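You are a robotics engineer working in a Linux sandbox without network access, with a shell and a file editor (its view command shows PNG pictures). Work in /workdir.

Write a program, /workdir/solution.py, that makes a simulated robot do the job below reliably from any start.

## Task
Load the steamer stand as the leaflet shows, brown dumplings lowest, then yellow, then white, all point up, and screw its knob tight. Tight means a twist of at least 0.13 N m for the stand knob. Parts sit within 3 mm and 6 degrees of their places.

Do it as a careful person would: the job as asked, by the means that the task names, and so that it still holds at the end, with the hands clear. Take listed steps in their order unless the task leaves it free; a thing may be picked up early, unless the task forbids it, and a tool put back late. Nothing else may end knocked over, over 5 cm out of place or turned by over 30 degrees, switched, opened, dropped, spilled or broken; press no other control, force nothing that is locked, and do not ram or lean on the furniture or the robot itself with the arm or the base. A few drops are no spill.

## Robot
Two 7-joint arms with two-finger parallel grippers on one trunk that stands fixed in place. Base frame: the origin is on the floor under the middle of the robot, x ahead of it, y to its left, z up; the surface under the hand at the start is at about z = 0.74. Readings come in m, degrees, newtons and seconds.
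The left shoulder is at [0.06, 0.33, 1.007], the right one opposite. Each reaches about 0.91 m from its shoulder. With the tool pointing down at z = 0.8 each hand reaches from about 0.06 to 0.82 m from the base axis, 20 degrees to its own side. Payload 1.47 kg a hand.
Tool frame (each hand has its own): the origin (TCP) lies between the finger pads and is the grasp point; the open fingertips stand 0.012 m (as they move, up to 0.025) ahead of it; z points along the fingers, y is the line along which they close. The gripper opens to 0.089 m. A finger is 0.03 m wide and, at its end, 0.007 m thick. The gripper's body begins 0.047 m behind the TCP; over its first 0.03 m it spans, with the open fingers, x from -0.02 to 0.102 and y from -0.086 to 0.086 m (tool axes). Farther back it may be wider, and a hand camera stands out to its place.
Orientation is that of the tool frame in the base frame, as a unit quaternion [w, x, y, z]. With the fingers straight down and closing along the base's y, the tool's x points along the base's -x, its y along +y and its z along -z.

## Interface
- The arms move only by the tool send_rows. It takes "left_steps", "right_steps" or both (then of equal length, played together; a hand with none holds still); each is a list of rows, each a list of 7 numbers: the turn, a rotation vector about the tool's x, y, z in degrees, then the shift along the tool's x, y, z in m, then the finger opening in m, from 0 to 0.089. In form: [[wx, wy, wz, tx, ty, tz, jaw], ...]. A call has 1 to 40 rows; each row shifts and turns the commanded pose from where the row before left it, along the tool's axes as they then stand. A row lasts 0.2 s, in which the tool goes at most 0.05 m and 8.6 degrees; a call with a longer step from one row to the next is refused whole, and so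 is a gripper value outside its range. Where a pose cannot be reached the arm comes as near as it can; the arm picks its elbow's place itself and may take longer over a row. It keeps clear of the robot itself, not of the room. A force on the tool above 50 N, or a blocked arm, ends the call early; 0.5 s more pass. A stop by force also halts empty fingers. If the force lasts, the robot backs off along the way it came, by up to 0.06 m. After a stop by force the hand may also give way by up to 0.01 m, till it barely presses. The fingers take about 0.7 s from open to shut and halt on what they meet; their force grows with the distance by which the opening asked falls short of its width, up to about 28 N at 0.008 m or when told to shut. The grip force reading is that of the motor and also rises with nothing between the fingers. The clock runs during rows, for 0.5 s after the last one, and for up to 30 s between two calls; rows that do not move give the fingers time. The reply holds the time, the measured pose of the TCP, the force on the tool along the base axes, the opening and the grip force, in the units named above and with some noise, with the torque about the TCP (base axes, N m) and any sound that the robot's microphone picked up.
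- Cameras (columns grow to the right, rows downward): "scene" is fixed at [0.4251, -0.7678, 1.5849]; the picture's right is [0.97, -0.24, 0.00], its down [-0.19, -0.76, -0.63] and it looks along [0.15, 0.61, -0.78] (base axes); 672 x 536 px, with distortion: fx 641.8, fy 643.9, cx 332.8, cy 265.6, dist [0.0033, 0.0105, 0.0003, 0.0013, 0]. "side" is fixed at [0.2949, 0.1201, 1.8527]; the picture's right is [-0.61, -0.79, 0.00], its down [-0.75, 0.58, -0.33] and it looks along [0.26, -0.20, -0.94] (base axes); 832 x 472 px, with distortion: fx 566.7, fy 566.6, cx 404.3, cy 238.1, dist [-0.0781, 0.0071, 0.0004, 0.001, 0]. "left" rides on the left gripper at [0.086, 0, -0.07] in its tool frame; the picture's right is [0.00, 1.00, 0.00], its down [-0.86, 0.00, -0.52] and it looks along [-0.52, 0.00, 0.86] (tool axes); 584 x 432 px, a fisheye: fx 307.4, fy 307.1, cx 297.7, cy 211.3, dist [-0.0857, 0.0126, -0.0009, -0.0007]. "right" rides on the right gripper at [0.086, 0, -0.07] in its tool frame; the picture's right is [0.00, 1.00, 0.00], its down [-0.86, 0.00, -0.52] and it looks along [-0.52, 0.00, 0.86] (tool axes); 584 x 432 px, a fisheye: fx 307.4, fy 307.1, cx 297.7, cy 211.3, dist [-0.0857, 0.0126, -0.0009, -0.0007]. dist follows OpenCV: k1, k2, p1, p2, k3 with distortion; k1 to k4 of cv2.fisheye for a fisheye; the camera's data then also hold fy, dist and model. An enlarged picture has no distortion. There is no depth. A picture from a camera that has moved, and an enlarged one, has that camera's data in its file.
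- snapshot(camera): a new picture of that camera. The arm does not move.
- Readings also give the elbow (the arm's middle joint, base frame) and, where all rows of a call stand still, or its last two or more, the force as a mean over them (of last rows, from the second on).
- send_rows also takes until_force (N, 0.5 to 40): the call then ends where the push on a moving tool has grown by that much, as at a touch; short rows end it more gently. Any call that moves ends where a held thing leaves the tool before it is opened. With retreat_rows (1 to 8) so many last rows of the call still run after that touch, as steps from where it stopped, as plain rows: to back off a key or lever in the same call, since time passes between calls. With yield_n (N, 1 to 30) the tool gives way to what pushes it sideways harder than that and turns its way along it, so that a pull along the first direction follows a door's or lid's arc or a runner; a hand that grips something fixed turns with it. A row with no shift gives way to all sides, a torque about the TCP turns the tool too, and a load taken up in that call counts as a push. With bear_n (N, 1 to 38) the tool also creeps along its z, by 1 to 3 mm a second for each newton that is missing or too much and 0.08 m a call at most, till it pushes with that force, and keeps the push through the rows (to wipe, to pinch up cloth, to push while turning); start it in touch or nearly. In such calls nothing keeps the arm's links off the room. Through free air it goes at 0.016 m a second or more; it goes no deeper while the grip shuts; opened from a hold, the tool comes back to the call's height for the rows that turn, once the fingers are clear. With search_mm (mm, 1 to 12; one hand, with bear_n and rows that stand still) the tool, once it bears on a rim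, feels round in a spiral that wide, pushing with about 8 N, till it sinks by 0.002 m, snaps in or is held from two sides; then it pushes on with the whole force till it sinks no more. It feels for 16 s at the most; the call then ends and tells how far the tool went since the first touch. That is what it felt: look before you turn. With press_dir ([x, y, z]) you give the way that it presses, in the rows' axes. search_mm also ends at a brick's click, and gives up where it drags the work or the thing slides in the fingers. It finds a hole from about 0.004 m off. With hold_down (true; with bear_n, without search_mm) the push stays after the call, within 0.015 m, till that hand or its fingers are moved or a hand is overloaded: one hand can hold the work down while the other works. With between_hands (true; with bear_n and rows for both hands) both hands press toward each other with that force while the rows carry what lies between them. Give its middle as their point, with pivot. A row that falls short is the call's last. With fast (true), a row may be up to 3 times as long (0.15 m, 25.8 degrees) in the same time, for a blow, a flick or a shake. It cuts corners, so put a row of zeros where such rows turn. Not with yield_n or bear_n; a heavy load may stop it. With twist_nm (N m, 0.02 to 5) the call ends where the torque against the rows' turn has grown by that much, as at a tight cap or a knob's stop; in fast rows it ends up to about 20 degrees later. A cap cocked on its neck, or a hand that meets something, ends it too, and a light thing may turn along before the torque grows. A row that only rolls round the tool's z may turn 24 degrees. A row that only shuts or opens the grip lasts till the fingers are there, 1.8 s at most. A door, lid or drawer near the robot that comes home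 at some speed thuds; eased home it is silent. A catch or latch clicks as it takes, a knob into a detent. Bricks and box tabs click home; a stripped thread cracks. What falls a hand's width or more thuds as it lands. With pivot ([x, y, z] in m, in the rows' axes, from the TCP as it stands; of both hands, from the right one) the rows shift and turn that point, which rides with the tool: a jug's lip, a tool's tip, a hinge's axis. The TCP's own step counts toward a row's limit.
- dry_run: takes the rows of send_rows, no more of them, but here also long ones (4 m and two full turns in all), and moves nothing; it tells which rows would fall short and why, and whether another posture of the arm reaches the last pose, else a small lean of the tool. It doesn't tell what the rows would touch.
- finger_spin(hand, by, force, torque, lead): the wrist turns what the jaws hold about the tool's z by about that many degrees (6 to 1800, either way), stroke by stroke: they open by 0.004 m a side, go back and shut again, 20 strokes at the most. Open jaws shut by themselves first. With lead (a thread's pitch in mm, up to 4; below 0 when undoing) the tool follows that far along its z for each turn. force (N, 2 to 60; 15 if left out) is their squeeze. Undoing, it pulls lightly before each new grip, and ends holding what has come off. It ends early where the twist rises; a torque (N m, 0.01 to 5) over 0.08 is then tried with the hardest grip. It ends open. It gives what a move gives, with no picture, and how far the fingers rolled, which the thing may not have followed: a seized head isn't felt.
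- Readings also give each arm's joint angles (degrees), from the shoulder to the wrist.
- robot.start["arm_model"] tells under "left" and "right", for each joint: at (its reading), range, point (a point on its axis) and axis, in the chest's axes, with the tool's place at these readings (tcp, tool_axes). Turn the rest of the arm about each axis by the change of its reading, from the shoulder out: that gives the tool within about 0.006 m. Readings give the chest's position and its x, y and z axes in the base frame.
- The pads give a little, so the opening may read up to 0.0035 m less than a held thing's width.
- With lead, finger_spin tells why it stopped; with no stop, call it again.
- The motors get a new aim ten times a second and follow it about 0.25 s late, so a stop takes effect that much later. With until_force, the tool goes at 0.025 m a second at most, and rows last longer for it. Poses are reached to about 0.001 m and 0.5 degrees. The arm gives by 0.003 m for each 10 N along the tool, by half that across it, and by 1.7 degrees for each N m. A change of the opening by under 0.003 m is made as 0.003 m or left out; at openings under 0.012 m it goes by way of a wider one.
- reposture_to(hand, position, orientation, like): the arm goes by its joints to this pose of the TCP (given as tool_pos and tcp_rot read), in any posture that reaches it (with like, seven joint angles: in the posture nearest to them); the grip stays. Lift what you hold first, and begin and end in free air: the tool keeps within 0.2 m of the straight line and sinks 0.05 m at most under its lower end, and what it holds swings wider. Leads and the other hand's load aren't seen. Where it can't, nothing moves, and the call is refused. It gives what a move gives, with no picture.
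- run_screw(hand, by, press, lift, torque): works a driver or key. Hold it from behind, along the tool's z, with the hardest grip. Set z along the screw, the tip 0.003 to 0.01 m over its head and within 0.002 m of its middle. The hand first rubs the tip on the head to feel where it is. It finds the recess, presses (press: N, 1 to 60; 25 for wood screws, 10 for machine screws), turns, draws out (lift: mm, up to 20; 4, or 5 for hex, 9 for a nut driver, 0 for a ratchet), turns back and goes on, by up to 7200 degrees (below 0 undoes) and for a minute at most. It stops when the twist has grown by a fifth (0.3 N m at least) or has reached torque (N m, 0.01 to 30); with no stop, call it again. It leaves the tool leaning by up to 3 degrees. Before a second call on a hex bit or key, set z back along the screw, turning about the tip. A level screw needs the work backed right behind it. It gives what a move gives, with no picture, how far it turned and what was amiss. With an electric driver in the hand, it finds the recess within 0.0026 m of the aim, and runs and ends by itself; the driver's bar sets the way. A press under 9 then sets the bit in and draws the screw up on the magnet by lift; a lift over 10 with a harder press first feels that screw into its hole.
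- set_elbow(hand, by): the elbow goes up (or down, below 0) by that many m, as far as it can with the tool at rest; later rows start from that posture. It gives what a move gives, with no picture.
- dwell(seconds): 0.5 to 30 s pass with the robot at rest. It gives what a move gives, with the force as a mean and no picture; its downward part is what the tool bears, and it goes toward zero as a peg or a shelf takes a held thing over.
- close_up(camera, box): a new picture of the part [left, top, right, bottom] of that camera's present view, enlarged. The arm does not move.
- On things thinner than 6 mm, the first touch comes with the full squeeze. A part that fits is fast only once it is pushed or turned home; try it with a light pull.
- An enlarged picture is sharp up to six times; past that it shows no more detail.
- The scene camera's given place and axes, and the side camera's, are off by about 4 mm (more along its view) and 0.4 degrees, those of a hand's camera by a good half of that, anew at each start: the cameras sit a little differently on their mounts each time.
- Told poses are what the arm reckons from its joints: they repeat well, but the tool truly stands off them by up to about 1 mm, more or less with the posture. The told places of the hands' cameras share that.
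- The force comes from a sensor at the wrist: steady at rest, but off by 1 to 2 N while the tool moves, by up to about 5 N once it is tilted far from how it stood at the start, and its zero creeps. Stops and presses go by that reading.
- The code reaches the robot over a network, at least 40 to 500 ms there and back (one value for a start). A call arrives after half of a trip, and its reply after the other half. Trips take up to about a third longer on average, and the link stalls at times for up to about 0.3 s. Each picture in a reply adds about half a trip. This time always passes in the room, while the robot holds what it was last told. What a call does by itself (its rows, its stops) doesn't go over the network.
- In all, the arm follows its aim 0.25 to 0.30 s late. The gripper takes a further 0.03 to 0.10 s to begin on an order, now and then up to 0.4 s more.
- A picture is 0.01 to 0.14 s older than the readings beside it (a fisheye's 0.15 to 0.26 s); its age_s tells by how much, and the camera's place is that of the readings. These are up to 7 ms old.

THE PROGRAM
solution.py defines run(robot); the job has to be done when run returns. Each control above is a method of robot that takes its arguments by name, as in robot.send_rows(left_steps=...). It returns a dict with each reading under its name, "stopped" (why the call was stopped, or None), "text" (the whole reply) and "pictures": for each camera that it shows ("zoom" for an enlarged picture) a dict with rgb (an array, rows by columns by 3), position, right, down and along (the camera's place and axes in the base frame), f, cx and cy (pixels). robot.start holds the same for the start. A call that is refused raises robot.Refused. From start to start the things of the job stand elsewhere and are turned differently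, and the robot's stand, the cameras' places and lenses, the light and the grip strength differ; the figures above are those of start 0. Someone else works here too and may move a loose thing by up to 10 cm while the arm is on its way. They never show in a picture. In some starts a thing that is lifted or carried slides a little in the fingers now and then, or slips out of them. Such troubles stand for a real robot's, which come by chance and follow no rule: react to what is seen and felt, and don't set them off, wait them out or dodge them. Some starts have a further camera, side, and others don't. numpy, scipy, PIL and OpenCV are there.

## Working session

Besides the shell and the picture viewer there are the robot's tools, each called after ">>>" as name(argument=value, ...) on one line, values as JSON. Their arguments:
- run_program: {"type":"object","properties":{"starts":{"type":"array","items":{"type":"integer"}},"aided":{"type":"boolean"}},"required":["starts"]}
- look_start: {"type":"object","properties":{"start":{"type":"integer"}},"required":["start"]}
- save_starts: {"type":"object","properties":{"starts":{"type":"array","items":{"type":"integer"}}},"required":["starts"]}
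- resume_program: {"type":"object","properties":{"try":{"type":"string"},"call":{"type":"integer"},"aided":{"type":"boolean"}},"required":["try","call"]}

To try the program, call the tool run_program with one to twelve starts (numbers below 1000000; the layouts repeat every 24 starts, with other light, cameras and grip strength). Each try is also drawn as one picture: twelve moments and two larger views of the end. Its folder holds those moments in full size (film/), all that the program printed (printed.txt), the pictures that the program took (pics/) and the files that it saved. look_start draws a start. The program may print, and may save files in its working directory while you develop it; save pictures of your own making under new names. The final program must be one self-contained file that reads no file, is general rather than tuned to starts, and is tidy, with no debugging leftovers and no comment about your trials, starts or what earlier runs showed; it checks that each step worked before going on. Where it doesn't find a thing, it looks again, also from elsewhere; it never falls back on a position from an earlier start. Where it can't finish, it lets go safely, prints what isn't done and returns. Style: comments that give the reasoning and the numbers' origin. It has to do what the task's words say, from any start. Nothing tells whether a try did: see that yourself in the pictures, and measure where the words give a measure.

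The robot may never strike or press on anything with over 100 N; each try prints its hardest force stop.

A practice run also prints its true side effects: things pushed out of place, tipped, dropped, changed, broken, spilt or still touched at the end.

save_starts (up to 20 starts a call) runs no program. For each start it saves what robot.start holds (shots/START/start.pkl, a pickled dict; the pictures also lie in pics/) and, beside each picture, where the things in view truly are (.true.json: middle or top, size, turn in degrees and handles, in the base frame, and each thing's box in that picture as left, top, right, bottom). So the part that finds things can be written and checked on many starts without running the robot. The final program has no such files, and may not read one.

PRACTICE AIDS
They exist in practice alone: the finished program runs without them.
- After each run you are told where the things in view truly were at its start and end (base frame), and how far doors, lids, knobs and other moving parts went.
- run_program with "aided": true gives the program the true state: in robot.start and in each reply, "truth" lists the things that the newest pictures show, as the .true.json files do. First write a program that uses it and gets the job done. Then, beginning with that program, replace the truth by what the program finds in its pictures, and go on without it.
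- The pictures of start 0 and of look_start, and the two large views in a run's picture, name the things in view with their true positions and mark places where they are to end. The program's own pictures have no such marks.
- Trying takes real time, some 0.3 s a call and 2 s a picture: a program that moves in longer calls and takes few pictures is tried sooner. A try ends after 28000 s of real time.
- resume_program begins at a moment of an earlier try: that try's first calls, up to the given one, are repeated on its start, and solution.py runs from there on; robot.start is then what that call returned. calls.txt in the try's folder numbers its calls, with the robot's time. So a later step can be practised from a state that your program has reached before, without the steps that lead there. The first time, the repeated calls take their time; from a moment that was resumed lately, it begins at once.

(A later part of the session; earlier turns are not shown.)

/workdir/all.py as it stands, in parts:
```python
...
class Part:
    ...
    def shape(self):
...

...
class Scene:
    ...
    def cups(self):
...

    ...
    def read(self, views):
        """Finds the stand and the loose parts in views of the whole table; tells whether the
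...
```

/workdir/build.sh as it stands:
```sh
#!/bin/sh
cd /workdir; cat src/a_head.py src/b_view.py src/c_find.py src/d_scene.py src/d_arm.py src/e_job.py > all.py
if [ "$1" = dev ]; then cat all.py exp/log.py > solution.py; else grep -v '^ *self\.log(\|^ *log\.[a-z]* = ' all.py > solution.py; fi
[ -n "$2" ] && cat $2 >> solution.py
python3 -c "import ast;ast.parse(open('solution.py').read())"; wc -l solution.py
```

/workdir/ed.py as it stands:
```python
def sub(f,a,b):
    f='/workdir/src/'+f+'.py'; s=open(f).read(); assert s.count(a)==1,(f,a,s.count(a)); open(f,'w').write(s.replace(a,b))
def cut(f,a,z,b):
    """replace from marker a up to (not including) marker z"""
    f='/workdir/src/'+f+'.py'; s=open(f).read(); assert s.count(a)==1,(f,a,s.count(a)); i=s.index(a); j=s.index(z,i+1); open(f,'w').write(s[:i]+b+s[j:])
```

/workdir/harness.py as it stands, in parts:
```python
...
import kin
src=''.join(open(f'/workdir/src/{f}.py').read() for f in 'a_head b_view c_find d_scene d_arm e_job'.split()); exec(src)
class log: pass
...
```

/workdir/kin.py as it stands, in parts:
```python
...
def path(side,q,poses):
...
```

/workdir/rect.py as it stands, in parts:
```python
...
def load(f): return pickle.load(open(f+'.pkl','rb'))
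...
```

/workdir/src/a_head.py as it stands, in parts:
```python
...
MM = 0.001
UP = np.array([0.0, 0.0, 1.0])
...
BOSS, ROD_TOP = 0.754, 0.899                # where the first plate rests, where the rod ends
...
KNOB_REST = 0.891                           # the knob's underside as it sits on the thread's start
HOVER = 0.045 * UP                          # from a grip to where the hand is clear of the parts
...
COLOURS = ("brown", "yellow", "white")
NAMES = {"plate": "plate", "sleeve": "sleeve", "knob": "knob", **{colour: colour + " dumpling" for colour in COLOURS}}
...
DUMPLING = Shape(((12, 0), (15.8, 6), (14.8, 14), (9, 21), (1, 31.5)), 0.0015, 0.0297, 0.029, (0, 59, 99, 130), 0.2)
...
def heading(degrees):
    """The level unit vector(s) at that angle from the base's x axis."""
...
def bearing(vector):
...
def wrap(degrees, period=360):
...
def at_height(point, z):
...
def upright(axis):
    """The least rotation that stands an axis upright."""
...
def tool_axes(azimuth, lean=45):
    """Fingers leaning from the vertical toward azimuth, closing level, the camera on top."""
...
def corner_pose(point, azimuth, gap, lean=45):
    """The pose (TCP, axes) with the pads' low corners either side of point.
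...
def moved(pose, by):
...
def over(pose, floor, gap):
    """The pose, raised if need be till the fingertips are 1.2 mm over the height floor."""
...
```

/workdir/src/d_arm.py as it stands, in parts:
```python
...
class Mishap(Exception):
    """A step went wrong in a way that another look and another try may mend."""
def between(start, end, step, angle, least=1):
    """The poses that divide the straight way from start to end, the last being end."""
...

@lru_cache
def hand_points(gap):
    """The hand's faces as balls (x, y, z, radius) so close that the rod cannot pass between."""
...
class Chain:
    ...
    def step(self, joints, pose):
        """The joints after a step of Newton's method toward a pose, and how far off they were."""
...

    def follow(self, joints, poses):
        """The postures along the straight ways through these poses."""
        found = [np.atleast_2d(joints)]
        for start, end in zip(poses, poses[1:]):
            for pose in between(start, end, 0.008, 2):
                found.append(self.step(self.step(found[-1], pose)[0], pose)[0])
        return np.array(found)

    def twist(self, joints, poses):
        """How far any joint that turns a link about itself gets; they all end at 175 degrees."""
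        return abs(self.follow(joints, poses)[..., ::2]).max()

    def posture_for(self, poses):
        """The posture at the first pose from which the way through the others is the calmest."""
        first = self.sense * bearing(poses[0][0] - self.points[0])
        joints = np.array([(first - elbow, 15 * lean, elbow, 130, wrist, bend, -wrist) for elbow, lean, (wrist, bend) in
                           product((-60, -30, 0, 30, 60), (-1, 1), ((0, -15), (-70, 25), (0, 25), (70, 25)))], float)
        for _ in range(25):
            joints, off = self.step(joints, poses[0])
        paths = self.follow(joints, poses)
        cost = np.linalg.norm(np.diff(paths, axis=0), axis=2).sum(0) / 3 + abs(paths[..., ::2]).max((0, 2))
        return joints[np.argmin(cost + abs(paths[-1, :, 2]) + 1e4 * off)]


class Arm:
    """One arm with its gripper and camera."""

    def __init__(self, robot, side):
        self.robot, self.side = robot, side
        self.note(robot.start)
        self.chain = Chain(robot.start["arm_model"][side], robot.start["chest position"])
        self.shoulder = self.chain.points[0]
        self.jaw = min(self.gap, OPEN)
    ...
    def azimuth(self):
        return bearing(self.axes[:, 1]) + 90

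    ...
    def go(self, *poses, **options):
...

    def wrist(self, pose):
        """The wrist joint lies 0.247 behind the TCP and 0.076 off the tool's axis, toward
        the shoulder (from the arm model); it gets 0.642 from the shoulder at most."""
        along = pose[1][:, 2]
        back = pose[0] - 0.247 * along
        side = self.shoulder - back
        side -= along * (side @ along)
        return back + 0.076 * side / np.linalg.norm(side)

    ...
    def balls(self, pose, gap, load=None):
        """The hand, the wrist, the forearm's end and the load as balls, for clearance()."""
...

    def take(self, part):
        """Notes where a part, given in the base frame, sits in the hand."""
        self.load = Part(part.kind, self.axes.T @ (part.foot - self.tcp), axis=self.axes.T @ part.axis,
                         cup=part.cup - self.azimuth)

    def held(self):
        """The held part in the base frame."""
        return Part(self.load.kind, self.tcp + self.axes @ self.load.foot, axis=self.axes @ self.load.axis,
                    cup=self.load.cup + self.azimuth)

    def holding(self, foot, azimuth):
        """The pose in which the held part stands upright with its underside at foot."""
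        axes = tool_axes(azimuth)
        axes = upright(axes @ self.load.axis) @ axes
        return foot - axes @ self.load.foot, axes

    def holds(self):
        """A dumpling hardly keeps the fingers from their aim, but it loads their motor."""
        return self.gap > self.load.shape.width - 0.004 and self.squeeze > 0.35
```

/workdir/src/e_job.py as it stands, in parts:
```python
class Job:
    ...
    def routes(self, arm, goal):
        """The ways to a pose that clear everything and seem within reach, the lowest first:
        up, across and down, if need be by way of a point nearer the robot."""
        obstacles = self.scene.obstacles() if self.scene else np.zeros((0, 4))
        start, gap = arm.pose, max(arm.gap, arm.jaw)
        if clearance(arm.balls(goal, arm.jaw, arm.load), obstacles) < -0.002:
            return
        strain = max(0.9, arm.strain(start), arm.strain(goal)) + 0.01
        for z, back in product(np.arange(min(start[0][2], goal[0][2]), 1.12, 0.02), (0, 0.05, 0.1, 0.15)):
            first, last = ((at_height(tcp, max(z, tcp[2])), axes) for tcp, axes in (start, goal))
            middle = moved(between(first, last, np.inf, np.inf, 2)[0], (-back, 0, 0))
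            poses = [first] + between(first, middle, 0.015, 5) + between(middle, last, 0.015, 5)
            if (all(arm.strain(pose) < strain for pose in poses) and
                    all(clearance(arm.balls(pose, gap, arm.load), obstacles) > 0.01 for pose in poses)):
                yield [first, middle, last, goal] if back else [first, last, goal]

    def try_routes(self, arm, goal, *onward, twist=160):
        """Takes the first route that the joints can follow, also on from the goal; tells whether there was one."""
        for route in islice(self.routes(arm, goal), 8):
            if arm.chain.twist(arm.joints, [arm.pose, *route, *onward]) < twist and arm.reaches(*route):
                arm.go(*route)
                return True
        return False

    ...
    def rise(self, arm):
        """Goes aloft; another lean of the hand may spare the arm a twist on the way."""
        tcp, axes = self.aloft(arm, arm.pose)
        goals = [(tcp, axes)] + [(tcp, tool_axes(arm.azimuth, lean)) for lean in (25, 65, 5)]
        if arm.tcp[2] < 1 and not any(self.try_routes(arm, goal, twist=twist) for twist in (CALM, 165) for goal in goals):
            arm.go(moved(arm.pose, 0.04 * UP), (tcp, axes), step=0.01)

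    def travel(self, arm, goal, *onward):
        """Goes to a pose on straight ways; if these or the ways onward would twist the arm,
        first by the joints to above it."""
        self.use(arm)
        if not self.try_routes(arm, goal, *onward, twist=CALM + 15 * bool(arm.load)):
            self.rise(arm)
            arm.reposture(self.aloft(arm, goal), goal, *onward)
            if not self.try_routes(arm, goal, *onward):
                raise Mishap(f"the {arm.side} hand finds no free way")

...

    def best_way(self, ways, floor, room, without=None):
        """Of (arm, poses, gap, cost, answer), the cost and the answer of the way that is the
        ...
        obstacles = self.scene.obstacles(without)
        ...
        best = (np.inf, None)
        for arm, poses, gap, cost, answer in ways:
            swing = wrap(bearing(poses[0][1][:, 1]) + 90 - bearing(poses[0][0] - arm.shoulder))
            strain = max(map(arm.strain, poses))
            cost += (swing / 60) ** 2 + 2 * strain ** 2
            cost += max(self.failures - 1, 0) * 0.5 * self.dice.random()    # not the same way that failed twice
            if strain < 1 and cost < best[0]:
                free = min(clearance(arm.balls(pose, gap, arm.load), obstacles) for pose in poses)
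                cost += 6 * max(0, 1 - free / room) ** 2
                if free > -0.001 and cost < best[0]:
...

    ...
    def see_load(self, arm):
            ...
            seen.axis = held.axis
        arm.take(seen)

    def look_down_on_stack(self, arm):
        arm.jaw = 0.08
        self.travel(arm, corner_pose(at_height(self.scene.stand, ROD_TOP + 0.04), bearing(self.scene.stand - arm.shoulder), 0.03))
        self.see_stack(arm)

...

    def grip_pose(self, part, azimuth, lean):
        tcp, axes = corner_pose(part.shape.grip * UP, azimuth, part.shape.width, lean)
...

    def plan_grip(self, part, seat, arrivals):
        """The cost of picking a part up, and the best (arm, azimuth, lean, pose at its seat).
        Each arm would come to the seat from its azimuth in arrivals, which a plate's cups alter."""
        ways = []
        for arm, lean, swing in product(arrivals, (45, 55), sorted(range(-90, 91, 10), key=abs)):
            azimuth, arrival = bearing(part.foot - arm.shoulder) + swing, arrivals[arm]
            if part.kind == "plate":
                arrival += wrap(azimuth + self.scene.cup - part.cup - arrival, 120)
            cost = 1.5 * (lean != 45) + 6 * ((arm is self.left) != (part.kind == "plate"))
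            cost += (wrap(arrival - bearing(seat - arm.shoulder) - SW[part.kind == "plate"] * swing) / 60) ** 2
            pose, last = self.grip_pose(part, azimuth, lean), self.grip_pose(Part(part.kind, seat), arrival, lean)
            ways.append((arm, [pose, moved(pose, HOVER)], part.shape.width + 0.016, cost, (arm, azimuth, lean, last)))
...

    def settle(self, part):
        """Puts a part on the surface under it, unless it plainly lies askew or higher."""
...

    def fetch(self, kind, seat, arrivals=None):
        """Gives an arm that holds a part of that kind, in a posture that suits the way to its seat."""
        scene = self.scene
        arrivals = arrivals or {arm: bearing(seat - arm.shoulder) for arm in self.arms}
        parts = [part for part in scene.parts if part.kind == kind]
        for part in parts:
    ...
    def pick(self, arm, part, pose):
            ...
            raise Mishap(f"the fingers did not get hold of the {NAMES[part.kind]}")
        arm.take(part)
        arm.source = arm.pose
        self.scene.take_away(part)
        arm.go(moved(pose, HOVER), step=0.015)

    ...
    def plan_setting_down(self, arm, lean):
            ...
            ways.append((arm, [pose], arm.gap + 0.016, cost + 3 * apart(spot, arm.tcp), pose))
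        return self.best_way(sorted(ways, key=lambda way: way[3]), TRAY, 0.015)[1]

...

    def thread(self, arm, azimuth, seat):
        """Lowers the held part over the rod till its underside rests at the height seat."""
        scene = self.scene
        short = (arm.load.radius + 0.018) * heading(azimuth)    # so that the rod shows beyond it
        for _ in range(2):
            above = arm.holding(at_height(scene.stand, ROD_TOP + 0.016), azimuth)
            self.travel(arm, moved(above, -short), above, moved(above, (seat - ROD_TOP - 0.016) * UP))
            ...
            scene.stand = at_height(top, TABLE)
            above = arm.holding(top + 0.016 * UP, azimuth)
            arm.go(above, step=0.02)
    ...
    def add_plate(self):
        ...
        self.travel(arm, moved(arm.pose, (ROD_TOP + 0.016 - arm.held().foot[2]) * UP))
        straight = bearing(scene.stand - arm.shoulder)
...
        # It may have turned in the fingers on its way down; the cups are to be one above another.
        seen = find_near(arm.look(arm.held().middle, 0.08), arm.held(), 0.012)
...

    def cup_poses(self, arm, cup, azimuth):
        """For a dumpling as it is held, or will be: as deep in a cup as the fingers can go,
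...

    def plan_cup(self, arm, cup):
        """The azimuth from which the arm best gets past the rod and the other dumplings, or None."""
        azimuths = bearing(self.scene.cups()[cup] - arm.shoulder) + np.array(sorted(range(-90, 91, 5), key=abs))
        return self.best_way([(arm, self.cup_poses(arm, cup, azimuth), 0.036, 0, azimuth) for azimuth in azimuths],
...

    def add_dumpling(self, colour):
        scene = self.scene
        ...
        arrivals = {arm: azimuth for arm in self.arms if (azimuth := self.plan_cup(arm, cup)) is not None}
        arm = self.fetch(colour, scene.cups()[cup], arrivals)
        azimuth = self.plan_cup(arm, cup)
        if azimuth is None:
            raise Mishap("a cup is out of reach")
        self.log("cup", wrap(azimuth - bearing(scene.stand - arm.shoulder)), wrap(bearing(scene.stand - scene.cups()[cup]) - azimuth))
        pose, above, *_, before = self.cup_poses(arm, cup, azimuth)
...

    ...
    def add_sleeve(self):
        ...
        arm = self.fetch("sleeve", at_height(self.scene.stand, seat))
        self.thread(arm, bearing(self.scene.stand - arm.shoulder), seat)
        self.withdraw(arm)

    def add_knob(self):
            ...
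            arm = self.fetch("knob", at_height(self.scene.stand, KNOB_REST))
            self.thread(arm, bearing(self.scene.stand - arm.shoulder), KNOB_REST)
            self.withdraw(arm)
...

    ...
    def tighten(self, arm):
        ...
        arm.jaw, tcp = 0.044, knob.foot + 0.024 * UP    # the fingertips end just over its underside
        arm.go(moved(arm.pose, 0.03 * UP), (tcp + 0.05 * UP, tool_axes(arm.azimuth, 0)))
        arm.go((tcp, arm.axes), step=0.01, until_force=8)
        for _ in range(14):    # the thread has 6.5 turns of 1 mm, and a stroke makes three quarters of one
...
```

```bash
cd /workdir; cat > /tmp/e2.py <<'EOF'
import sys; sys.path.insert(0,'/workdir')
from ed import *
cut('d_arm','    def follow(','class Arm','''    def follow(self, joints, poses):
        """For straight ways through these poses: how near the joints that turn a link about itself
        get to their ends (1 at the end, more if a pose is out of reach), and how far all of them go.
        The third joint is the one that runs away, so it is given a wider margin."""
        twist, way, joints = 0, 0, np.atleast_2d(joints)
        for start, end in zip(poses, poses[1:]):
            for pose in between(start, end, 0.008, 2):
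                last, (joints, off) = joints, self.step(self.step(joints, pose)[0], pose)
                twist = np.maximum(twist, (abs(joints[:, ::2]) / (175, J3, 175, 175)).max(1) + (off > 0.004))
                way += np.linalg.norm(joints - last, axis=1)
        return twist, way

    def posture_for(self, poses):
        """The posture at the first pose from which the way through the others is the calmest."""
        first = self.sense * bearing(poses[0][0] - self.points[0])
        joints = np.array([(first - elbow, 15 * lean, elbow, 130, wrist, bend, -wrist) for elbow, lean, (wrist, bend) in
                           product((-60, -30, 0, 30, 60), (-1, 1), ((0, -15), (-70, 25), (0, 25), (70, 25)))], float)
        for _ in range(25):
            joints, off = self.step(joints, poses[0])
        twist, way = self.follow(joints, poses)
        return joints[np.argmin(way / 500 + twist + abs(joints[:, 2]) / 175 + (twist > CALM) + 100 * off)]


''')
sub('e_job','def try_routes(self, arm, goal, *onward, twist=160):','def try_routes(self, arm, goal, *onward, twist=0.95):')
sub('e_job','arm.chain.twist(arm.joints, [arm.pose, *route, *onward]) < twist','arm.chain.follow(arm.joints, [arm.pose, *route, *onward])[0] < twist')
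sub('e_job','for twist in (CALM, 165)','for twist in (CALM, 0.95)')
sub('e_job','twist=CALM + 15 * bool(arm.load))','twist=CALM + 0.07 * bool(arm.load))')
sub('a_head',"CALM = 125                                  # degrees of a joint's twist that leave a safe margin to its end","CALM = 0.85                                 # the share of a joint's range that leaves a safe margin")
EOF
python3 /tmp/e2.py && sed -i "s/^import os; SW=.*/import os; SW=eval(os.environ.get('SW','1,0')); CALM=float(os.environ.get('CALM',.85)); J3=int(os.environ.get('J3',130))/" harness.py && time python3 harness.py 6; python3 t29.py 12
```

```text
25 max j 148 (radd_dumpling>travel) n>130: 33 smin 0.009 thread dq 111 elbow 1.09 hops 16 ['sleeve', 'white', 'white'] calls 358 cpu 45 []
28 max j 147 (radd_sleeve>fetch>pick>pick) n>130: 29 smin 0.006 thread dq 92 elbow 1.04 hops 16 ['plate', 'sleeve', 'plate', 'white'] calls 358 cpu 38 []
29 max j 148 (radd_dumpling>fetch>pick>pick) n>130: 31 smin 0.002 thread dq 102 elbow 1.08 hops 16 ['sleeve', 'plate', 'plate', 'white', 'white'] calls 359 cpu 37 []
30 max j 159 (radd_sleeve>thread) n>130: 51 smin 0.013 thread dq 90 elbow 1.03 hops 8 [] calls 346 cpu 30 []
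24 max j 146 (radd_sleeve>fetch>pick>pick) n>130: 25 smin 0.007 thread dq 41 elbow 1.08 hops 15 ['sleeve', 'plate', 'white', 'white'] calls 354 cpu 32 []
27 max j 166 (radd_sleeve>fetch>travel) n>130: 2 smin 0.002 thread dq 66 elbow 1.08 hops 20 ['plate', 'plate', 'sleeve', 'white', 'sleeve'] calls 364 cpu 45 []
25 sleeve [  97  -37 -103  144 -138   26  107] r0.47 b3 sw0 -> r0.65 b34 sw0 [ 34  10   0 117   0   8   0]
25 white [  18   15   -7  132  123   18 -138] r0.52 b11 sw20 -> r0.66 b41 sw-85 [ 55  44   3  54 -46  91 104]
25 white [  10    6   14  144 -128   20  144] r0.46 b22 sw-20 -> r0.66 b26 sw85 [  13   44   -3   54   46   92 -104]
28 plate [ 55 -36 -75 146 -87  14  51] r0.48 b11 sw-10 -> r0.50 b-20 sw1 [ 26 -19  -8 148 -17   6  15]
28 sleeve [ 101  -37 -101  145 -138   26  107] r0.47 b9 sw-0 -> r0.66 b40 sw-0 [ 40  12   0 115   0   8   0]
28 plate [-25  14  14 120  48   3 -55] r0.63 b15 sw-10 -> r0.50 b-21 sw7 [ 56 -22 -37 143 -59  16  54]
28 white [-27  27  31 144 -32 -27  -7] r0.52 b17 sw20 -> r0.66 b46 sw-69 [ 57  31   4  76 -49  74  99]
29 sleeve [ 103  -37 -104  143 -138   26  107] r0.48 b7 sw0 -> r0.66 b39 sw0 [ 39  11   0 116   0   8   0]
29 plate [ 28 -18 -27 155  40  -5 -48] r0.47 b5 sw-10 -> r0.49 b-23 sw0 [ 30 -21  -9 150 -15   6  12]
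29 plate [-21  12  16 122  50   2 -57] r0.62 b10 sw-10 -> r0.49 b-24 sw7 [ 25 -20  -4 148 -30   8  32]
29 white [  10   16    6  130 -122   18  137] r0.53 b16 sw-20 -> r0.66 b32 sw85 [  18   44   -3   54   46   91 -103]
29 white [  36    8  -10  141  127   20 -143] r0.47 b26 sw20 -> r0.66 b47 sw-85 [ 60  44   3  54 -46  91 103]
30 False [  18   26   15  112 -153    3  145] r0.59 b36 sw-0 -> r0.66 b36 sw0 [ 36  12   0 115   0   8   0]
24 sleeve [  81  -37 -104  143 -138   26  107] r0.48 b-14 sw0 -> r0.61 b24 sw0 [ 24   2   0 127   0   6   0]
24 plate [-53 -40  76 145  89  18 -51] r0.48 b-15 sw10 -> r0.62 b-33 sw-10 [ 26   4   9 122  33  10 -39]
24 white [ 60  47 -66 129 -47 -23  88] r0.58 b3 sw-20 -> r0.65 b17 sw85 [   3   42   -3   58   46   91 -105]
24 white [   4   13   -9  135  124   19 -139] r0.51 b-4 sw20 -> r0.65 b32 sw-85 [ 46  42   3  58 -46  91 105]
27 plate [ 17   3 -17 129  72  15 -85] r0.57 b2 sw-20 -> r0.52 b-38 sw14 [ 25 -15  11 142 -36  10  46]
27 plate [ 11   4   4 128 -71  14  84] r0.57 b-15 sw20 -> r0.52 b-33 sw-20 [ 33 -13   0 138  51  19 -64]
27 False [101  30 -84 150 -53 -40  59] r0.48 b32 sw0 -> r0.57 b32 sw0 [ 32  -4   0 134   0   5   0]
27 sleeve [-50  16  44 165  14 -43 -17] r0.43 b-10 sw0 -> r0.55 b32 sw0 [ 32  -9   0 139   0   4   0]
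27 white [   3   19    4  126 -119   17  134] r0.55 b7 sw-20 -> r0.60 b24 sw90 [  10   32   -5   73   45   92 -113]
27 sleeve [ 39  22 -12 144 105 -42 -21] r0.37 b-10 sw-51 -> r0.55 b32 sw0 [ 32  -9   0 139   0   4   0]
real	2m1.564s
user	3m38.622s
sys	0m8.041s
```

```bash
cd /workdir; cp -r src old/src5; cat > /tmp/e3.py <<'EOF'
import sys; sys.path.insert(0,'/workdir')
from ed import *
sub('d_arm','''    def wrist(self''','''    def swing(self, pose):
        """How far the fingers point to the left of the line from the shoulder."""
        return wrap(bearing(pose[1][:, 1]) + 90 - bearing(pose[0] - self.shoulder))

    def wrist(self''')
sub('e_job','''            swing = wrap(bearing(poses[0][1][:, 1]) + 90 - bearing(poses[0][0] - arm.shoulder))
            strain = max(map(arm.strain, poses))
            cost += (swing / 60) ** 2 + 2 * strain ** 2
''','''            strain = max(map(arm.strain, poses))
            cost += ((abs(arm.swing(poses[0])) - SWING) / 50) ** 2 + 2 * strain ** 2
''')
cut('e_job','    def plan_grip(','    def settle(','''    def to_rod(self, arm, load, swing):
        """The azimuth from which a load comes to the rod, the wrist staying bent to the side of
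        swing. A plate has to be turned to the stand's cups."""
        azimuth = bearing(self.scene.stand - arm.shoulder) + np.copysign(SWING, swing)
        return azimuth + (load.kind == "plate") * wrap(self.scene.cup - load.cup - azimuth, 120)

    def plan_grip(self, part, seat, arrivals):
        """The cost of picking a part up, and the best (arm, azimuth, lean, pose at its seat).
        For a dumpling, arrivals holds the azimuth from which each arm would come to the cup."""
        ways = []
        for arm, lean, swing in product(arrivals or self.arms, (45, 55), sorted(range(-85, 86, 10), key=abs)):
            azimuth = bearing(part.foot - arm.shoulder) + swing
            arrival = arrivals[arm] if arrivals else self.to_rod(arm, replace(part, cup=part.cup - azimuth), swing)
            pose, last = self.grip_pose(part, azimuth, lean), self.grip_pose(Part(part.kind, seat), arrival, lean)
            cost = 1.5 * (lean != 45) + 6 * ((arm is self.left) != (part.kind == "plate")) + 2 * arm.strain(last) ** 2
            cost += ((arm.swing(last) - swing) / 90) ** 2 + (arm.swing(last) * swing < 400)
            ways.append((arm, [pose, moved(pose, HOVER)], part.shape.width + 0.016, cost, (arm, azimuth, lean, last)))
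        return self.best_way(ways, part.foot[2] + part.shape.grip, 0.008, part)

''')
sub('e_job','''        arrivals = arrivals or {arm: bearing(seat - arm.shoulder) for arm in self.arms}
''','')
sub('e_job','''    def thread(self, arm, azimuth, seat):
        """Lowers the held part over the rod till its underside rests at the height seat."""
        scene = self.scene
''','''    def thread(self, arm, seat):
        """Lowers the held part over the rod till its underside rests at the height seat."""
        scene = self.scene
        azimuth = self.to_rod(arm, arm.load, arm.swing(arm.pose))
''')
sub('e_job','''        straight = bearing(scene.stand - arm.shoulder)
        self.thread(arm, straight + wrap(scene.cup - arm.load.cup - straight, 120), seat)
''','''        self.thread(arm, seat)
''')
sub('e_job','self.thread(arm, bearing(self.scene.stand - arm.shoulder), seat)','self.thread(arm, seat)')
sub('e_job','self.thread(arm, bearing(self.scene.stand - arm.shoulder), KNOB_REST)','self.thread(arm, KNOB_REST)')
cut('e_job','        azimuths = bearing(self.scene.cups()[cup]','    def add_dumpling','''        ways = []
        for swing in sorted(range(-90, 91, 5), key=abs):
            azimuth = bearing(self.scene.cups()[cup] - arm.shoulder) + swing
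            cost = 0.5 * bool(arm.load and swing * arm.swing(arm.pose) < 0)
            ways.append((arm, self.cup_poses(arm, cup, azimuth), 0.036, cost, azimuth))
        return self.best_way(ways, self.scene.face, 0.0045)[1]

''')
sub('e_job','''        arm = self.fetch(colour, scene.cups()[cup], arrivals)
        azimuth = self.plan_cup(arm, cup)
        if azimuth is None:
            raise Mishap("a cup is out of reach")
''','''        if not arrivals:
            raise Mishap("a cup is out of reach")
        arm = self.fetch(colour, scene.cups()[cup], arrivals)
        azimuth = self.plan_cup(arm, cup) or arrivals[arm]
''')
sub('a_head','COLOURS = (','SWING = 30                                  # the hand points this far aside, to keep the wrist bent\nCOLOURS = (')
sub('e_job','''        for z, back in product(np.arange(min(start[0][2], goal[0][2]), 1.12, 0.02), (0, 0.05, 0.1, 0.15)):
            first, last = ((at_height(tcp, max(z, tcp[2])), axes) for tcp, axes in (start, goal))
            middle = moved(between(first, last, np.inf, np.inf, 2)[0], (-back, 0, 0))
''','''        for z, back in product(np.arange(min(start[0][2], goal[0][2]), 1.12, 0.02), (0, None, 0.05, 0.1, 0.15)):
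            first, last = ((at_height(tcp, max(z, tcp[2])), axes) for tcp, axes in (start, goal))
            middle = moved(between(first, last, np.inf, np.inf, 2)[0], (-back, 0, 0)) if back is not None else (last[0], first[1])
''')
sub('e_job','yield [first, middle, last, goal] if back else [first, last, goal]','yield [first, middle, last, goal] if back != 0 else [first, last, goal]')
EOF
python3 /tmp/e3.py && time python3 harness.py 6; python3 t29.py 12
```

```text
25 max j 146 (lpling>fetch>travel>use>park>rise) n>130: 38 smin 0.029 thread dq 67 elbow 1.03 hops 9 [] calls 345 cpu 41 []
28 max j 146 (lpling>fetch>travel>use>park>rise) n>130: 25 smin 0.019 thread dq 46 elbow 1.01 hops 8 ['white'] calls 344 cpu 40 []
29 max j 145 (lpling>fetch>travel>use>park>rise) n>130: 26 smin 0.018 thread dq 47 elbow 1.04 hops 7 ['white'] calls 342 cpu 44 []
30 max j 128 (rplate>fetch>travel>use>park>rise) n>130: 0 smin 0.026 thread dq 68 elbow 1.03 hops 3 [] calls 337 cpu 37 []
24 max j 141 (rplate>fetch>travel>use>park>rise) n>130: 22 smin 0.025 thread dq 36 elbow 1.01 hops 11 ['white'] calls 347 cpu 37 []
27 max j 154 (rlook_down_on_stack>travel>rise) n>130: 12 smin 0.000 thread dq 41 elbow 1.04 hops 11 ['white'] calls 347 cpu 47 []
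25 False [ 66  31 -16  96 129 -34 -90] r0.60 b36 sw-33 -> r0.66 b34 sw0 [ 34  12   0 115   0   8   0]
28 white [-65  57  63 131 -89   5  12] r0.53 b17 sw35 -> r0.66 b46 sw-69 [ 57  31   4  76 -49  74  99]
29 white [-53  38  55 146 -61 -14  -8] r0.47 b26 sw35 -> r0.66 b47 sw-85 [ 60  44   3  54 -46  91 103]
24 white [-89  57  65 133 -92   6  14] r0.51 b-5 sw35 -> r0.65 b32 sw-85 [ 46  42   3  58 -46  91 105]
24 False [   5   31    3   87 -130  -41   99] r0.62 b23 sw31 -> r0.63 b24 sw0 [ 24   7   0 121   0   7   0]
27 False [124  26 -89 142 -69   2 110] r0.49 b35 sw-33 -> r0.57 b32 sw0 [ 32  -4   0 134   0   5   0]
27 white [ -91   56   66  140 -100    5   19] r0.47 b1 sw36 -> r0.60 b41 sw-90 [ 54  32   5  73 -45  92 113]
real	2m13.510s
user	3m56.308s
sys	0m10.991s
```

```bash
cd /workdir; cat > /tmp/e4.py <<'EOF'
import sys; sys.path.insert(0,'/workdir')
from ed import *
sub('e_job','''(0, None, 0.05, 0.1, 0.15)):''','''(0, 0.05, 0.1, 0.15)):''')
sub('e_job',''' if back is not None else (last[0], first[1])''','')
sub('e_job','if back != 0 else','if back else')
cut('e_job','    def to_rod(','    def plan_grip(','')
sub('e_job','''    def best_way(''','''    def to_rod(self, arm, swing, load=None):
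        """The azimuth from which to come to the rod, the wrist staying bent to the side of swing.
        A plate has to be turned to the stand's cups."""
        azimuth = bearing(self.scene.stand - arm.shoulder) + np.copysign(SWING, swing)
        return azimuth + wrap(self.scene.cup - load.cup - azimuth, 120) if load and load.kind == "plate" else azimuth

    def best_way(''')
sub('e_job','self.to_rod(arm, replace(part, cup=part.cup - azimuth), swing)','self.to_rod(arm, swing, replace(part, cup=part.cup - azimuth))')
sub('e_job','self.to_rod(arm, arm.load, arm.swing(arm.pose))','self.to_rod(arm, arm.swing(arm.pose), arm.load)')
sub('e_job','''        arm.jaw = 0.08
        self.travel(arm, corner_pose(at_height(self.scene.stand, ROD_TOP + 0.04), bearing(self.scene.stand - arm.shoulder), 0.03))
''','''        arm.jaw, azimuth = 0.08, self.to_rod(arm, arm.swing(arm.pose))
        self.travel(arm, corner_pose(at_height(self.scene.stand, ROD_TOP + 0.04), azimuth, 0.03))
''')
sub('d_arm','(175, J3, 175, 175)','(175, 130, 175, 175)')
EOF
python3 /tmp/e4.py && time python3 harness.py 12; python3 t29.py 12
```

```text
25 max j 140 (radd_dumpling>fetch>pick>pick) n>130: 14 smin 0.029 thread dq 67 elbow 1.03 hops 10 [] calls 346 cpu 41 []
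28 max j 161 (ladd_knob>tighten>roll) n>130: 17 smin 0.020 thread dq 64 elbow 1.02 hops 16 ['white'] calls 357 cpu 44 []
29 max j 158 (ladd_knob>tighten>roll) n>130: 17 smin 0.045 thread dq 63 elbow 1.08 hops 13 ['white', 'white'] calls 352 cpu 48 []
30 max j 166 (ladd_knob>tighten>roll) n>130: 18 smin 0.036 thread dq 68 elbow 1.06 hops 9 ['white', 'white'] calls 346 cpu 41 []
24 max j 127 (radd_sleeve>fetch>travel) n>130: 0 smin 0.000 thread dq 50 elbow 1.07 hops 13 ['white', 'white'] calls 349 cpu 40 []
27 max j 157 (radd_sleeve>thread) n>130: 26 smin 0.000 thread dq 41 elbow 1.07 hops 11 ['white', 'white'] calls 346 cpu 46 []
26 max j 135 (radd_dumpling>fetch>travel) n>130: 1 smin 0.029 thread dq 53 elbow 1.02 hops 10 ['white'] calls 347 cpu 35 []
32 max j 126 (lpling>fetch>travel>use>park>rise) n>130: 0 smin 0.027 thread dq 58 elbow 1.02 hops 12 ['white', 'white'] calls 348 cpu 36 []
33 max j 134 (rplate>fetch>travel>use>park>rise) n>130: 3 smin 0.031 thread dq 65 elbow 1.08 hops 11 ['white'] calls 350 cpu 44 []
35 max j 127 (radd_dumpling>fetch>travel) n>130: 0 smin 0.020 thread dq 49 elbow 0.97 hops 6 [] calls 342 cpu 31 []
37 max j 139 (lpling>fetch>travel>use>park>rise) n>130: 3 smin 0.034 thread dq 72 elbow 1.01 hops 12 ['white', 'white'] calls 348 cpu 39 []
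38 max j 146 (rlook_down_on_stack>travel) n>130: 9 smin 0.022 thread dq 41 elbow 1.09 hops 9 ['white', 'white'] calls 345 cpu 35 []
28 False [ 47  41  18  92 102 -44 -74] r0.63 b42 sw-33 -> r0.66 b40 sw-30 [ 43  14   2 105 -51  32  72]
28 white [-57  45  55 135 -62  -7  -6] r0.53 b17 sw35 -> r0.66 b46 sw-69 [ 57  31   4  76 -49  74  99]
28 False [ 48  37  16  87 112 -45 -85] r0.63 b42 sw-33 -> r0.66 b40 sw-30 [ 43  14   2 105 -51  32  72]
29 white [ 19  17   2 130 -98  28 130] r0.53 b16 sw-35 -> r0.66 b32 sw85 [  18   44   -3   54   46   91 -103]
29 white [  22    9   -3  141  102   29 -136] r0.47 b26 sw35 -> r0.66 b47 sw-85 [ 60  44   3  54 -46  91 103]
30 white [ 17  23  -1 121 -93  27 124] r0.58 b11 sw-35 -> r0.66 b29 sw85 [  15   44   -3   54   46   91 -104]
30 white [  18   14   -4  133  100   29 -132] r0.52 b20 sw35 -> r0.66 b44 sw-85 [ 57  44   3  54 -46  91 104]
24 white [  9  24  -2 120 -92  26 123] r0.59 b3 sw-35 -> r0.65 b17 sw85 [   3   42   -3   58   46   91 -105]
24 white [  -1   14  -10  135  101   30 -132] r0.51 b-5 sw35 -> r0.65 b32 sw-85 [ 46  42   3  58 -46  91 105]
27 white [ 17  20  -5 126 -95  26 128] r0.55 b7 sw-35 -> r0.60 b24 sw90 [  10   32   -5   73   45   92 -113]
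27 white [   7    8  -12  142  103   30 -136] r0.47 b1 sw36 -> r0.60 b41 sw-90 [ 54  32   5  73 -45  92 113]
26 False [ 43  42  15  89 105 -43 -77] r0.64 b36 sw-33 -> r0.66 b34 sw-30 [ 36  14   2 105 -51  32  72]
26 white [-55  43  54 137 -69  -9   0] r0.51 b19 sw35 -> r0.66 b40 sw-69 [ 51  31   4  76 -49  74  99]
32 white [ 21  26  -3 117 -91  26 122] r0.60 b14 sw-35 -> r0.66 b24 sw85 [  10   44   -3   54   46   91 -104]
32 white [   8   16   -7  132   99   29 -131] r0.52 b6 sw35 -> r0.66 b38 sw-85 [ 52  44   3  54 -46  91 104]
33 white [ 34  25   4 138  79 -41 -24] r0.47 b12 sw-35 -> r0.64 b34 sw90 [  20   45   -3   52   45   96 -107]
35 False [ 40  45  18  83 106 -45 -80] r0.65 b35 sw-32 -> r0.66 b33 sw-30 [ 36  14   2 105 -51  32  72]
37 white [ 21  30  -5 111 -86  25 117] r0.63 b13 sw-35 -> r0.66 b24 sw85 [  10   44   -3   55   46   91 -104]
37 white [   8   16   -8  132  100   30 -131] r0.52 b6 sw35 -> r0.66 b39 sw-85 [ 53  44   3  55 -46  92 104]
38 white [ 58  46 -51 115 -21   1  74] r0.65 b9 sw-35 -> r0.66 b18 sw85 [   4   44   -3   54   46   92 -104]
38 white [  -2   24   -9  121   95   30 -124] r0.58 b-6 sw35 -> r0.66 b33 sw-85 [ 46  44   3  54 -46  92 104]
real	4m3.935s
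user	7m47.972s
sys	0m13.912s
```

```bash
cd /workdir; cat > t30.py <<'EOF'
from dev import *
import sys
res=pickle.load(open('harness.pk','rb'))
for name,rec,rep,bad,t,calls,hops in res:
    if name[-2:] in sys.argv[1].split(','):
        for r in rec:
            if sys.argv[2] in r[0] and (r[6]>8): print(name[9:],r[1][0],r[0][-30:],r[9].round().astype(int),r[10].round().astype(int),'max%.0f smin %.3f'%(r[2],r[4]))
EOF
python3 t30.py 30,25 tighten; python3 - <<'EOF'
import sys; sys.path.insert(0,'/workdir')
from dev import *
res=pickle.load(open('/workdir/harness.pk','rb'))
for name,rec,rep,bad,t,calls,hops in res:
    for r in rec:
        if r[4]<.01: print(name[9:],r[1][0],r[0][-30:],r[9].round().astype(int),r[10].round().astype(int),'max%.0f smin %.3f err %.4f'%(r[2],r[4],r[8]))
EOF
```

```text
25 r _on_stack>travel>use>park>rise [105  57 -78 108  57  25   5] [107  55 -85 105  52  33   6] max107 smin 0.156
25 l hten>look_down_on_stack>travel [ 30   8   2 112 -53  31  74] [ 30  13   0 114 -62  26  84] max62 smin 0.147
25 l add_knob>tighten [ 30  13   0 114 -62  26  84] [19 34 12 70 -7 76 34] max60 smin 0.101
25 l add_knob>tighten [19 34 12 70 -7 76 34] [18 35 11 77 -7 68 34] max19 smin 0.103
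25 l add_knob>tighten>roll [18 35 11 77 -7 68 34] [ 31  35  -7  77   4  68 134] max31 smin 0.113
25 l add_knob>tighten>roll [ 31  35  -7  77   4  68 134] [  -1   42   41   76  -27   72 -123] max41 smin 0.108
25 l add_knob>tighten>roll [  -1   41   41   76  -27   72 -123] [ 30  35  -5  77   3  68 124] max40 smin 0.108
25 l add_knob>tighten>roll [ 30  35  -5  77   3  68 124] [  -1   42   41   76  -27   72 -124] max41 smin 0.108
25 l add_knob>tighten>roll [  -1   42   41   76  -27   72 -124] [ 30  35  -5  77   3  68 124] max40 smin 0.108
25 l add_knob>tighten>roll [ 30  35  -5  77   3  68 124] [  -1   42   41   76  -27   72 -124] max41 smin 0.108
25 l add_knob>tighten [  -1   42   41   76  -27   72 -124] [   1   40   42   68  -26   81 -125] max42 smin 0.092
25 l add_knob>tighten>roll [   1   40   42   68  -26   81 -125] [ 13  35  21  69 -12  78  -7] max41 smin 0.093
30 r _on_stack>travel>use>park>rise [ 40  19   1 107 -61  28  84] [ 38  15   4 105 -52  33  74] max61 smin 0.150
30 l hten>look_down_on_stack>travel [-20 -28   0 149   0  24   1] [-83 -22 107 125 -26  12  61] max107 smin 0.052
30 l add_knob>tighten [-83 -22 107 125 -26  12  61] [-126  -33  139   80   21   75   18] max139 smin 0.068
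30 l add_knob>tighten [-126  -33  139   80   21   75   18] [-126  -35  140   86   23   68   16] max140 smin 0.113
30 l add_knob>tighten>roll [-126  -35  140   86   23   68   16] [-113  -44  119   84   39   74  131] max140 smin 0.119
30 l add_knob>tighten>roll [-113  -45  120   85   40   74  131] [-144  -30  166   87    8   64 -122] max166 smin 0.119
30 l add_knob>tighten>roll [-144  -30  166   87    8   65 -122] [-114  -44  121   85   38   73  123] max165 smin 0.119
30 l add_knob>tighten>roll [-114  -44  121   85   38   73  123] [-144  -30  166   87    8   64 -123] max166 smin 0.120
30 l add_knob>tighten>roll [-144  -30  166   87    7   65 -123] [-114  -43  121   85   38   73  123] max166 smin 0.119
30 l add_knob>tighten>roll [-114  -44  121   85   38   73  123] [-145  -30  166   87    7   64 -123] max166 smin 0.120
30 l add_knob>tighten [-145  -30  166   87    7   65 -123] [-145  -27  166   80    7   73 -122] max166 smin 0.118
30 l add_knob>tighten>roll [-145  -27  166   80    7   73 -122] [-131  -31  147   79   17   75   -6] max166 smin 0.112
24 r add_knob>tighten [  31   37  -35   83 -108  -54   93] [  37   73  -93   33  -93 -105  129] max121 smin 0.008 err 0.1494
24 r add_knob>tighten>roll [  38   76  -96   32  -91 -105  130] [  38   78  -97   32  -90 -104 -130] max97 smin 0.000 err 0.2084
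24 r add_knob>tighten>roll [  36   78  -97   29  -90 -104 -137] [  36   78  -96   28  -90 -103  129] max98 smin 0.000 err 0.2112
24 r add_knob>tighten>roll [  36   78  -97   30  -90 -104  133] [  38   78  -97   32  -90 -104 -129] max97 smin 0.000 err 0.2095
24 r add_knob>tighten>roll [  36   78  -97   29  -90 -104 -136] [  36   78  -96   28  -91 -103  130] max97 smin 0.000 err 0.2096
24 r add_knob>tighten>roll [  36   78  -97   30  -90 -103  133] [  30   77  -95   17  -89 -104 -120] max97 smin 0.001 err 0.2088
24 r add_knob>tighten [  30   77  -95   17  -89 -104 -120] [  39   79  -97   36  -91 -103 -140] max97 smin 0.000 err 0.1667
24 r add_knob>tighten>grip [  39   79  -97   36  -91 -103 -140] [  39   79  -97   36  -91 -103 -140] max97 smin 0.004 err 0.0827
24 r add_knob>tighten>press [  39   79  -97   36  -91 -103 -140] [  39   78  -97   36  -91 -103 -141] max97 smin 0.004 err 0.0820
24 r add_knob>tighten>roll [  39   78  -97   36  -91 -103 -141] [  30   78  -95   17  -89 -103  142] max97 smin 0.000 err 0.2136
24 r add_knob>tighten>press [  30   78  -95   17  -89 -103  142] [  31   77  -95   19  -89 -103  145] max95 smin 0.006 err 0.1244
24 r add_knob>tighten>grip [  31   77  -95   19  -89 -103  145] [  31   77  -95   19  -89 -103  146] max95 smin 0.008 err 0.0907
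24 r add_knob>tighten [  31   77  -95   19  -89 -103  146] [  32   74  -97   19  -89 -107  147] max97 smin 0.008 err 0.0971
24 r add_knob>tighten>roll [  32   74  -97   19  -89 -107  147] [  29   73  -96   15  -88 -107    7] max100 smin 0.000 err 0.2612
24 r use>park>rise [  29   73  -96   15  -88 -107    7] [  40   71 -102   36  -92 -112   -9] max102 smin 0.001 err 0.1111
27 r add_knob>tighten [ 41  22  12 102 118 -42 -88] [  25   72   87   20   98 -107 -136] max148 smin 0.007 err 0.0497
27 r add_knob>tighten [  25   72   87   20   98 -107 -136] [  24   77   96   21   89 -104 -136] max96 smin 0.010 err 0.0416
27 r add_knob>tighten>roll [  24   77   96   22   89 -104 -139] [  21   78   96   28   90 -103  143] max97 smin 0.000 err 0.0466
27 r add_knob>tighten>roll [  21   77   97   28   90 -104  143] [  18   78   98   35   91 -104 -135] max98 smin 0.000 err 0.0483
27 r add_knob>tighten [  18   78   98   35   91 -104 -135] [  17   78   98   35   91 -104 -136] max98 smin 0.006 err 0.0277
27 r add_knob>tighten>grip [  17   78   98   35   91 -104 -136] [  17   78   98   35   91 -104 -136] max98 smin 0.006 err 0.0224
27 r add_knob>tighten>press [  17   78   98   35   91 -104 -136] [  17   78   97   35   91 -104 -136] max98 smin 0.005 err 0.0222
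27 r add_knob>tighten>roll [  17   78   97   35   91 -104 -136] [  27   77   95   16   89 -104  129] max97 smin 0.000 err 0.0457
27 r add_knob>tighten>press [  27   77   95   16   89 -104  129] [  27   77   95   16   89 -104  129] max95 smin 0.001 err 0.0223
27 r add_knob>tighten>grip [  27   77   95   16   89 -104  129] [  27   77   95   16   89 -104  129] max95 smin 0.001 err 0.0217
27 r add_knob>tighten>roll [  27   77   95   16   89 -104  129] [  22   77   96   25   90 -104 -133] max98 smin 0.000 err 0.0489
27 r add_knob>tighten>roll [  22   78   96   25   90 -104 -135] [  23   78   96   24   90 -104  138] max97 smin 0.000 err 0.0449
27 r add_knob>tighten>roll [  23   73   98   23   89 -109  139] [  22   72   99   24   89 -110    5] max101 smin 0.001 err 0.0981
```

```bash
cd /workdir; grep -n "arm.take\|\.holding(\|self.grip_pose" src/*.py | cut -c1-150; cat > /tmp/e5.py <<'EOF'
import sys,re; sys.path.insert(0,'/workdir')
from ed import *
cut('d_arm','    def take(self','    def held(','')
cut('d_arm','    def holding(self','    def holds(','')
sub('d_arm','''@lru_cache
def hand_points''','''def azimuth_of(pose):
    return bearing(pose[1][:, 1]) + 90


def grip_pose(part, azimuth, lean=45):
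    tcp, axes = corner_pose(part.shape.grip * UP, azimuth, part.shape.width, lean)
    tip = upright(part.axis).T
    return part.foot + tip @ tcp, tip @ axes


def in_hand(part, pose):
    """A part as a load, in the tool frame of that pose."""
    tcp, axes = pose
    return Part(part.kind, axes.T @ (part.foot - tcp), axis=axes.T @ part.axis, cup=part.cup - azimuth_of(pose))


def holding(load, foot, azimuth):
    """The pose in which a load stands upright with its underside at foot."""
    axes = tool_axes(azimuth)
    axes = upright(axes @ load.axis) @ axes
    return foot - axes @ load.foot, axes


@lru_cache
def hand_points''')
sub('d_arm','        return bearing(self.axes[:, 1]) + 90','        return azimuth_of(self.pose)')
sub('d_arm','wrap(bearing(pose[1][:, 1]) + 90 - bearing','wrap(azimuth_of(pose) - bearing')
cut('e_job','    def grip_pose(','    def plan_grip(','')
f='/workdir/src/e_job.py'; s=open(f).read()
s=s.replace('self.grip_pose(','grip_pose(').replace('arm.take(seen)','arm.load = in_hand(seen, arm.pose)').replace('''        arm.take(part)
        arm.source = arm.pose
''','''        arm.load, arm.source = in_hand(part, arm.pose), arm.pose
''').replace('arm.holding(at_h','holding(arm.load, at_h').replace('arm.holding(top','holding(arm.load, top')
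open(f,'w').write(s)
sub('e_job','def best_way(self, ways, floor, room, without=None):','def best_way(self, ways, floor, room, without=None, load=None):')
sub('e_job','arm.balls(pose, gap, arm.load), obstacles) for pose in poses)\n                cost','arm.balls(pose, gap, load), obstacles) for pose in poses)\n                cost')
sub('e_job','TRAY, 0.015)[1]','TRAY, 0.015, load=arm.load)[1]')
cut('e_job','    def cup_poses(','    def add_dumpling','''    def cup_poses(self, load, cup, azimuth):
        """For a held dumpling: as deep in a cup as the fingers can go, above that, and the way
        back to where the plate can be seen."""
        pose = over(holding(load, self.scene.cups()[cup] + MM * UP, azimuth), self.scene.face, DUMPLING.width)
        return [pose] + [moved(pose, 0.035 * UP - back * heading(azimuth)) for back in np.linspace(0, 0.05, 6)]

    def plan_cup(self, arm, cup):
        """The azimuth from which a dumpling, as the arm holds it or will, best gets past the rod
        and the other dumplings; None if there is none."""
        sample, ways = Part("white", np.zeros(3)), []
        load = arm.load or in_hand(sample, grip_pose(sample, 0))
        for swing in sorted(range(-90, 91, 5), key=abs):
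            azimuth = bearing(self.scene.cups()[cup] - arm.shoulder) + swing
            cost = 0.5 * bool(arm.load and swing * arm.swing(arm.pose) < 0)
            ways.append((arm, self.cup_poses(load, cup, azimuth), 0.036, cost, azimuth))
        return self.best_way(ways, self.scene.face, 0.0045, load=load)[1]

''')
s=open(f).read(); s=s.replace('self.cup_poses(arm, cup','self.cup_poses(arm.load, cup'); open(f,'w').write(s)
sub('e_job','''        arm.go(moved(arm.pose, 0.03 * UP), (tcp + 0.05 * UP, tool_axes(arm.azimuth, 0)))
''','''        straight = bearing(tcp - arm.shoulder)
        self.travel(arm, (tcp + 0.05 * UP, tool_axes(straight, 0)),
                    *[(tcp, tool_axes(straight + roll, 0)) for roll in (0, 140, 0, -140)])
''')
EOF
python3 /tmp/e5.py && time python3 harness.py 12; python3 t29.py 12
```

```text
src/e_job.py:129:        arm.take(seen)
src/e_job.py:169:            pose, last = self.grip_pose(part, azimuth, lean), self.grip_pose(Part(part.kind, seat), arrival, lean)
src/e_job.py:196:        pose = self.grip_pose(part, azimuth, lean)
src/e_job.py:209:        self.pick(arm, part, self.grip_pose(part, azimuth, lean))
src/e_job.py:227:        arm.take(part)
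src/e_job.py:339:            above = arm.holding(at_height(scene.stand, ROD_TOP + 0.016), azimuth)
src/e_job.py:350:            above = arm.holding(top + 0.016 * UP, azimuth)
src/e_job.py:392:        pose = arm.holding(foot, azimuth) if arm.load else self.grip_pose(Part("white", foot), azimuth, 45)
25 max j 128 (lpling>fetch>travel>use>park>rise) n>130: 0 smin 0.023 thread dq 67 elbow 1.09 hops 13 [] calls 351 cpu 47 []
28 max j 127 (radd_dumpling>fetch>travel) n>130: 0 smin 0.020 thread dq 64 elbow 1.02 hops 15 [] calls 355 cpu 44 []
29 max j 126 (radd_dumpling>fetch>travel) n>130: 0 smin 0.042 thread dq 63 elbow 1.08 hops 10 [] calls 346 cpu 46 []
30 max j 132 (rplate>fetch>travel>use>park>rise) n>130: 1 smin 0.023 thread dq 68 elbow 1.06 hops 7 [] calls 343 cpu 41 []
24 max j 127 (radd_sleeve>fetch>travel) n>130: 0 smin 0.033 thread dq 50 elbow 1.09 hops 12 [] calls 348 cpu 40 []
27 max j 157 (radd_sleeve>thread) n>130: 25 smin 0.017 thread dq 41 elbow 1.13 hops 11 [] calls 346 cpu 47 []
26 max j 135 (radd_dumpling>fetch>travel) n>130: 1 smin 0.029 thread dq 53 elbow 1.02 hops 10 [] calls 348 cpu 37 []
32 max j 127 (radd_sleeve>fetch>travel) n>130: 0 smin 0.031 thread dq 58 elbow 1.02 hops 10 [] calls 345 cpu 37 []
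33 max j 148 (radd_dumpling) n>130: 16 smin 0.030 thread dq 65 elbow 1.05 hops 10 [] calls 348 cpu 45 []
35 max j 127 (radd_dumpling>fetch>travel) n>130: 0 smin 0.019 thread dq 49 elbow 0.97 hops 7 [] calls 344 cpu 34 []
37 max j 139 (lpling>fetch>travel>use>park>rise) n>130: 3 smin 0.034 thread dq 72 elbow 1.01 hops 10 [] calls 345 cpu 30 []
38 max j 146 (rlook_down_on_stack>travel) n>130: 9 smin 0.022 thread dq 41 elbow 1.09 hops 7 [] calls 342 cpu 26 []
28 False [ 47  41  18  92 102 -44 -74] r0.63 b42 sw-33 -> r0.66 b40 sw-30 [ 43  14   2 105 -51  32  72]
28 False [ 48  37  16  87 112 -45 -85] r0.63 b42 sw-33 -> r0.66 b40 sw-30 [ 43  14   2 105 -51  32  72]
24 False [  31   37  -35   83 -108  -54   93] r0.63 b24 sw30 -> r0.64 b24 sw0 [24 37  0 56  0 87  0]
27 False [ 41  22  12 102 118 -42 -88] r0.57 b32 sw-30 -> r0.58 b32 sw0 [32 21  0 82  0 78  0]
26 False [ 43  42  15  89 105 -43 -77] r0.64 b36 sw-33 -> r0.66 b34 sw-30 [ 36  14   2 105 -51  32  72]
26 False [-22  28  59 108 -82  45  90] r0.65 b-24 sw30 -> r0.66 b-23 sw0 [23 43  0 46  0 91  0]
33 False [ -18   28   46  108 -145  -26   98] r0.54 b39 sw33 -> r0.62 b42 sw30 [ 39   7  -2 114  53  30 -75]
35 False [ 40  45  18  83 106 -45 -80] r0.65 b35 sw-32 -> r0.66 b33 sw-30 [ 36  14   2 105 -51  32  72]
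35 False [-19  31  56 103 -83  46  89] r0.66 b-23 sw30 -> r0.66 b-23 sw0 [23 45  0 43  0 92  0]
real	3m59.863s
user	7m40.204s
sys	0m13.653s
```

```bash
cd /workdir; cp -r src old/src6; ./build.sh dev
```

```text
1589 solution.py
```

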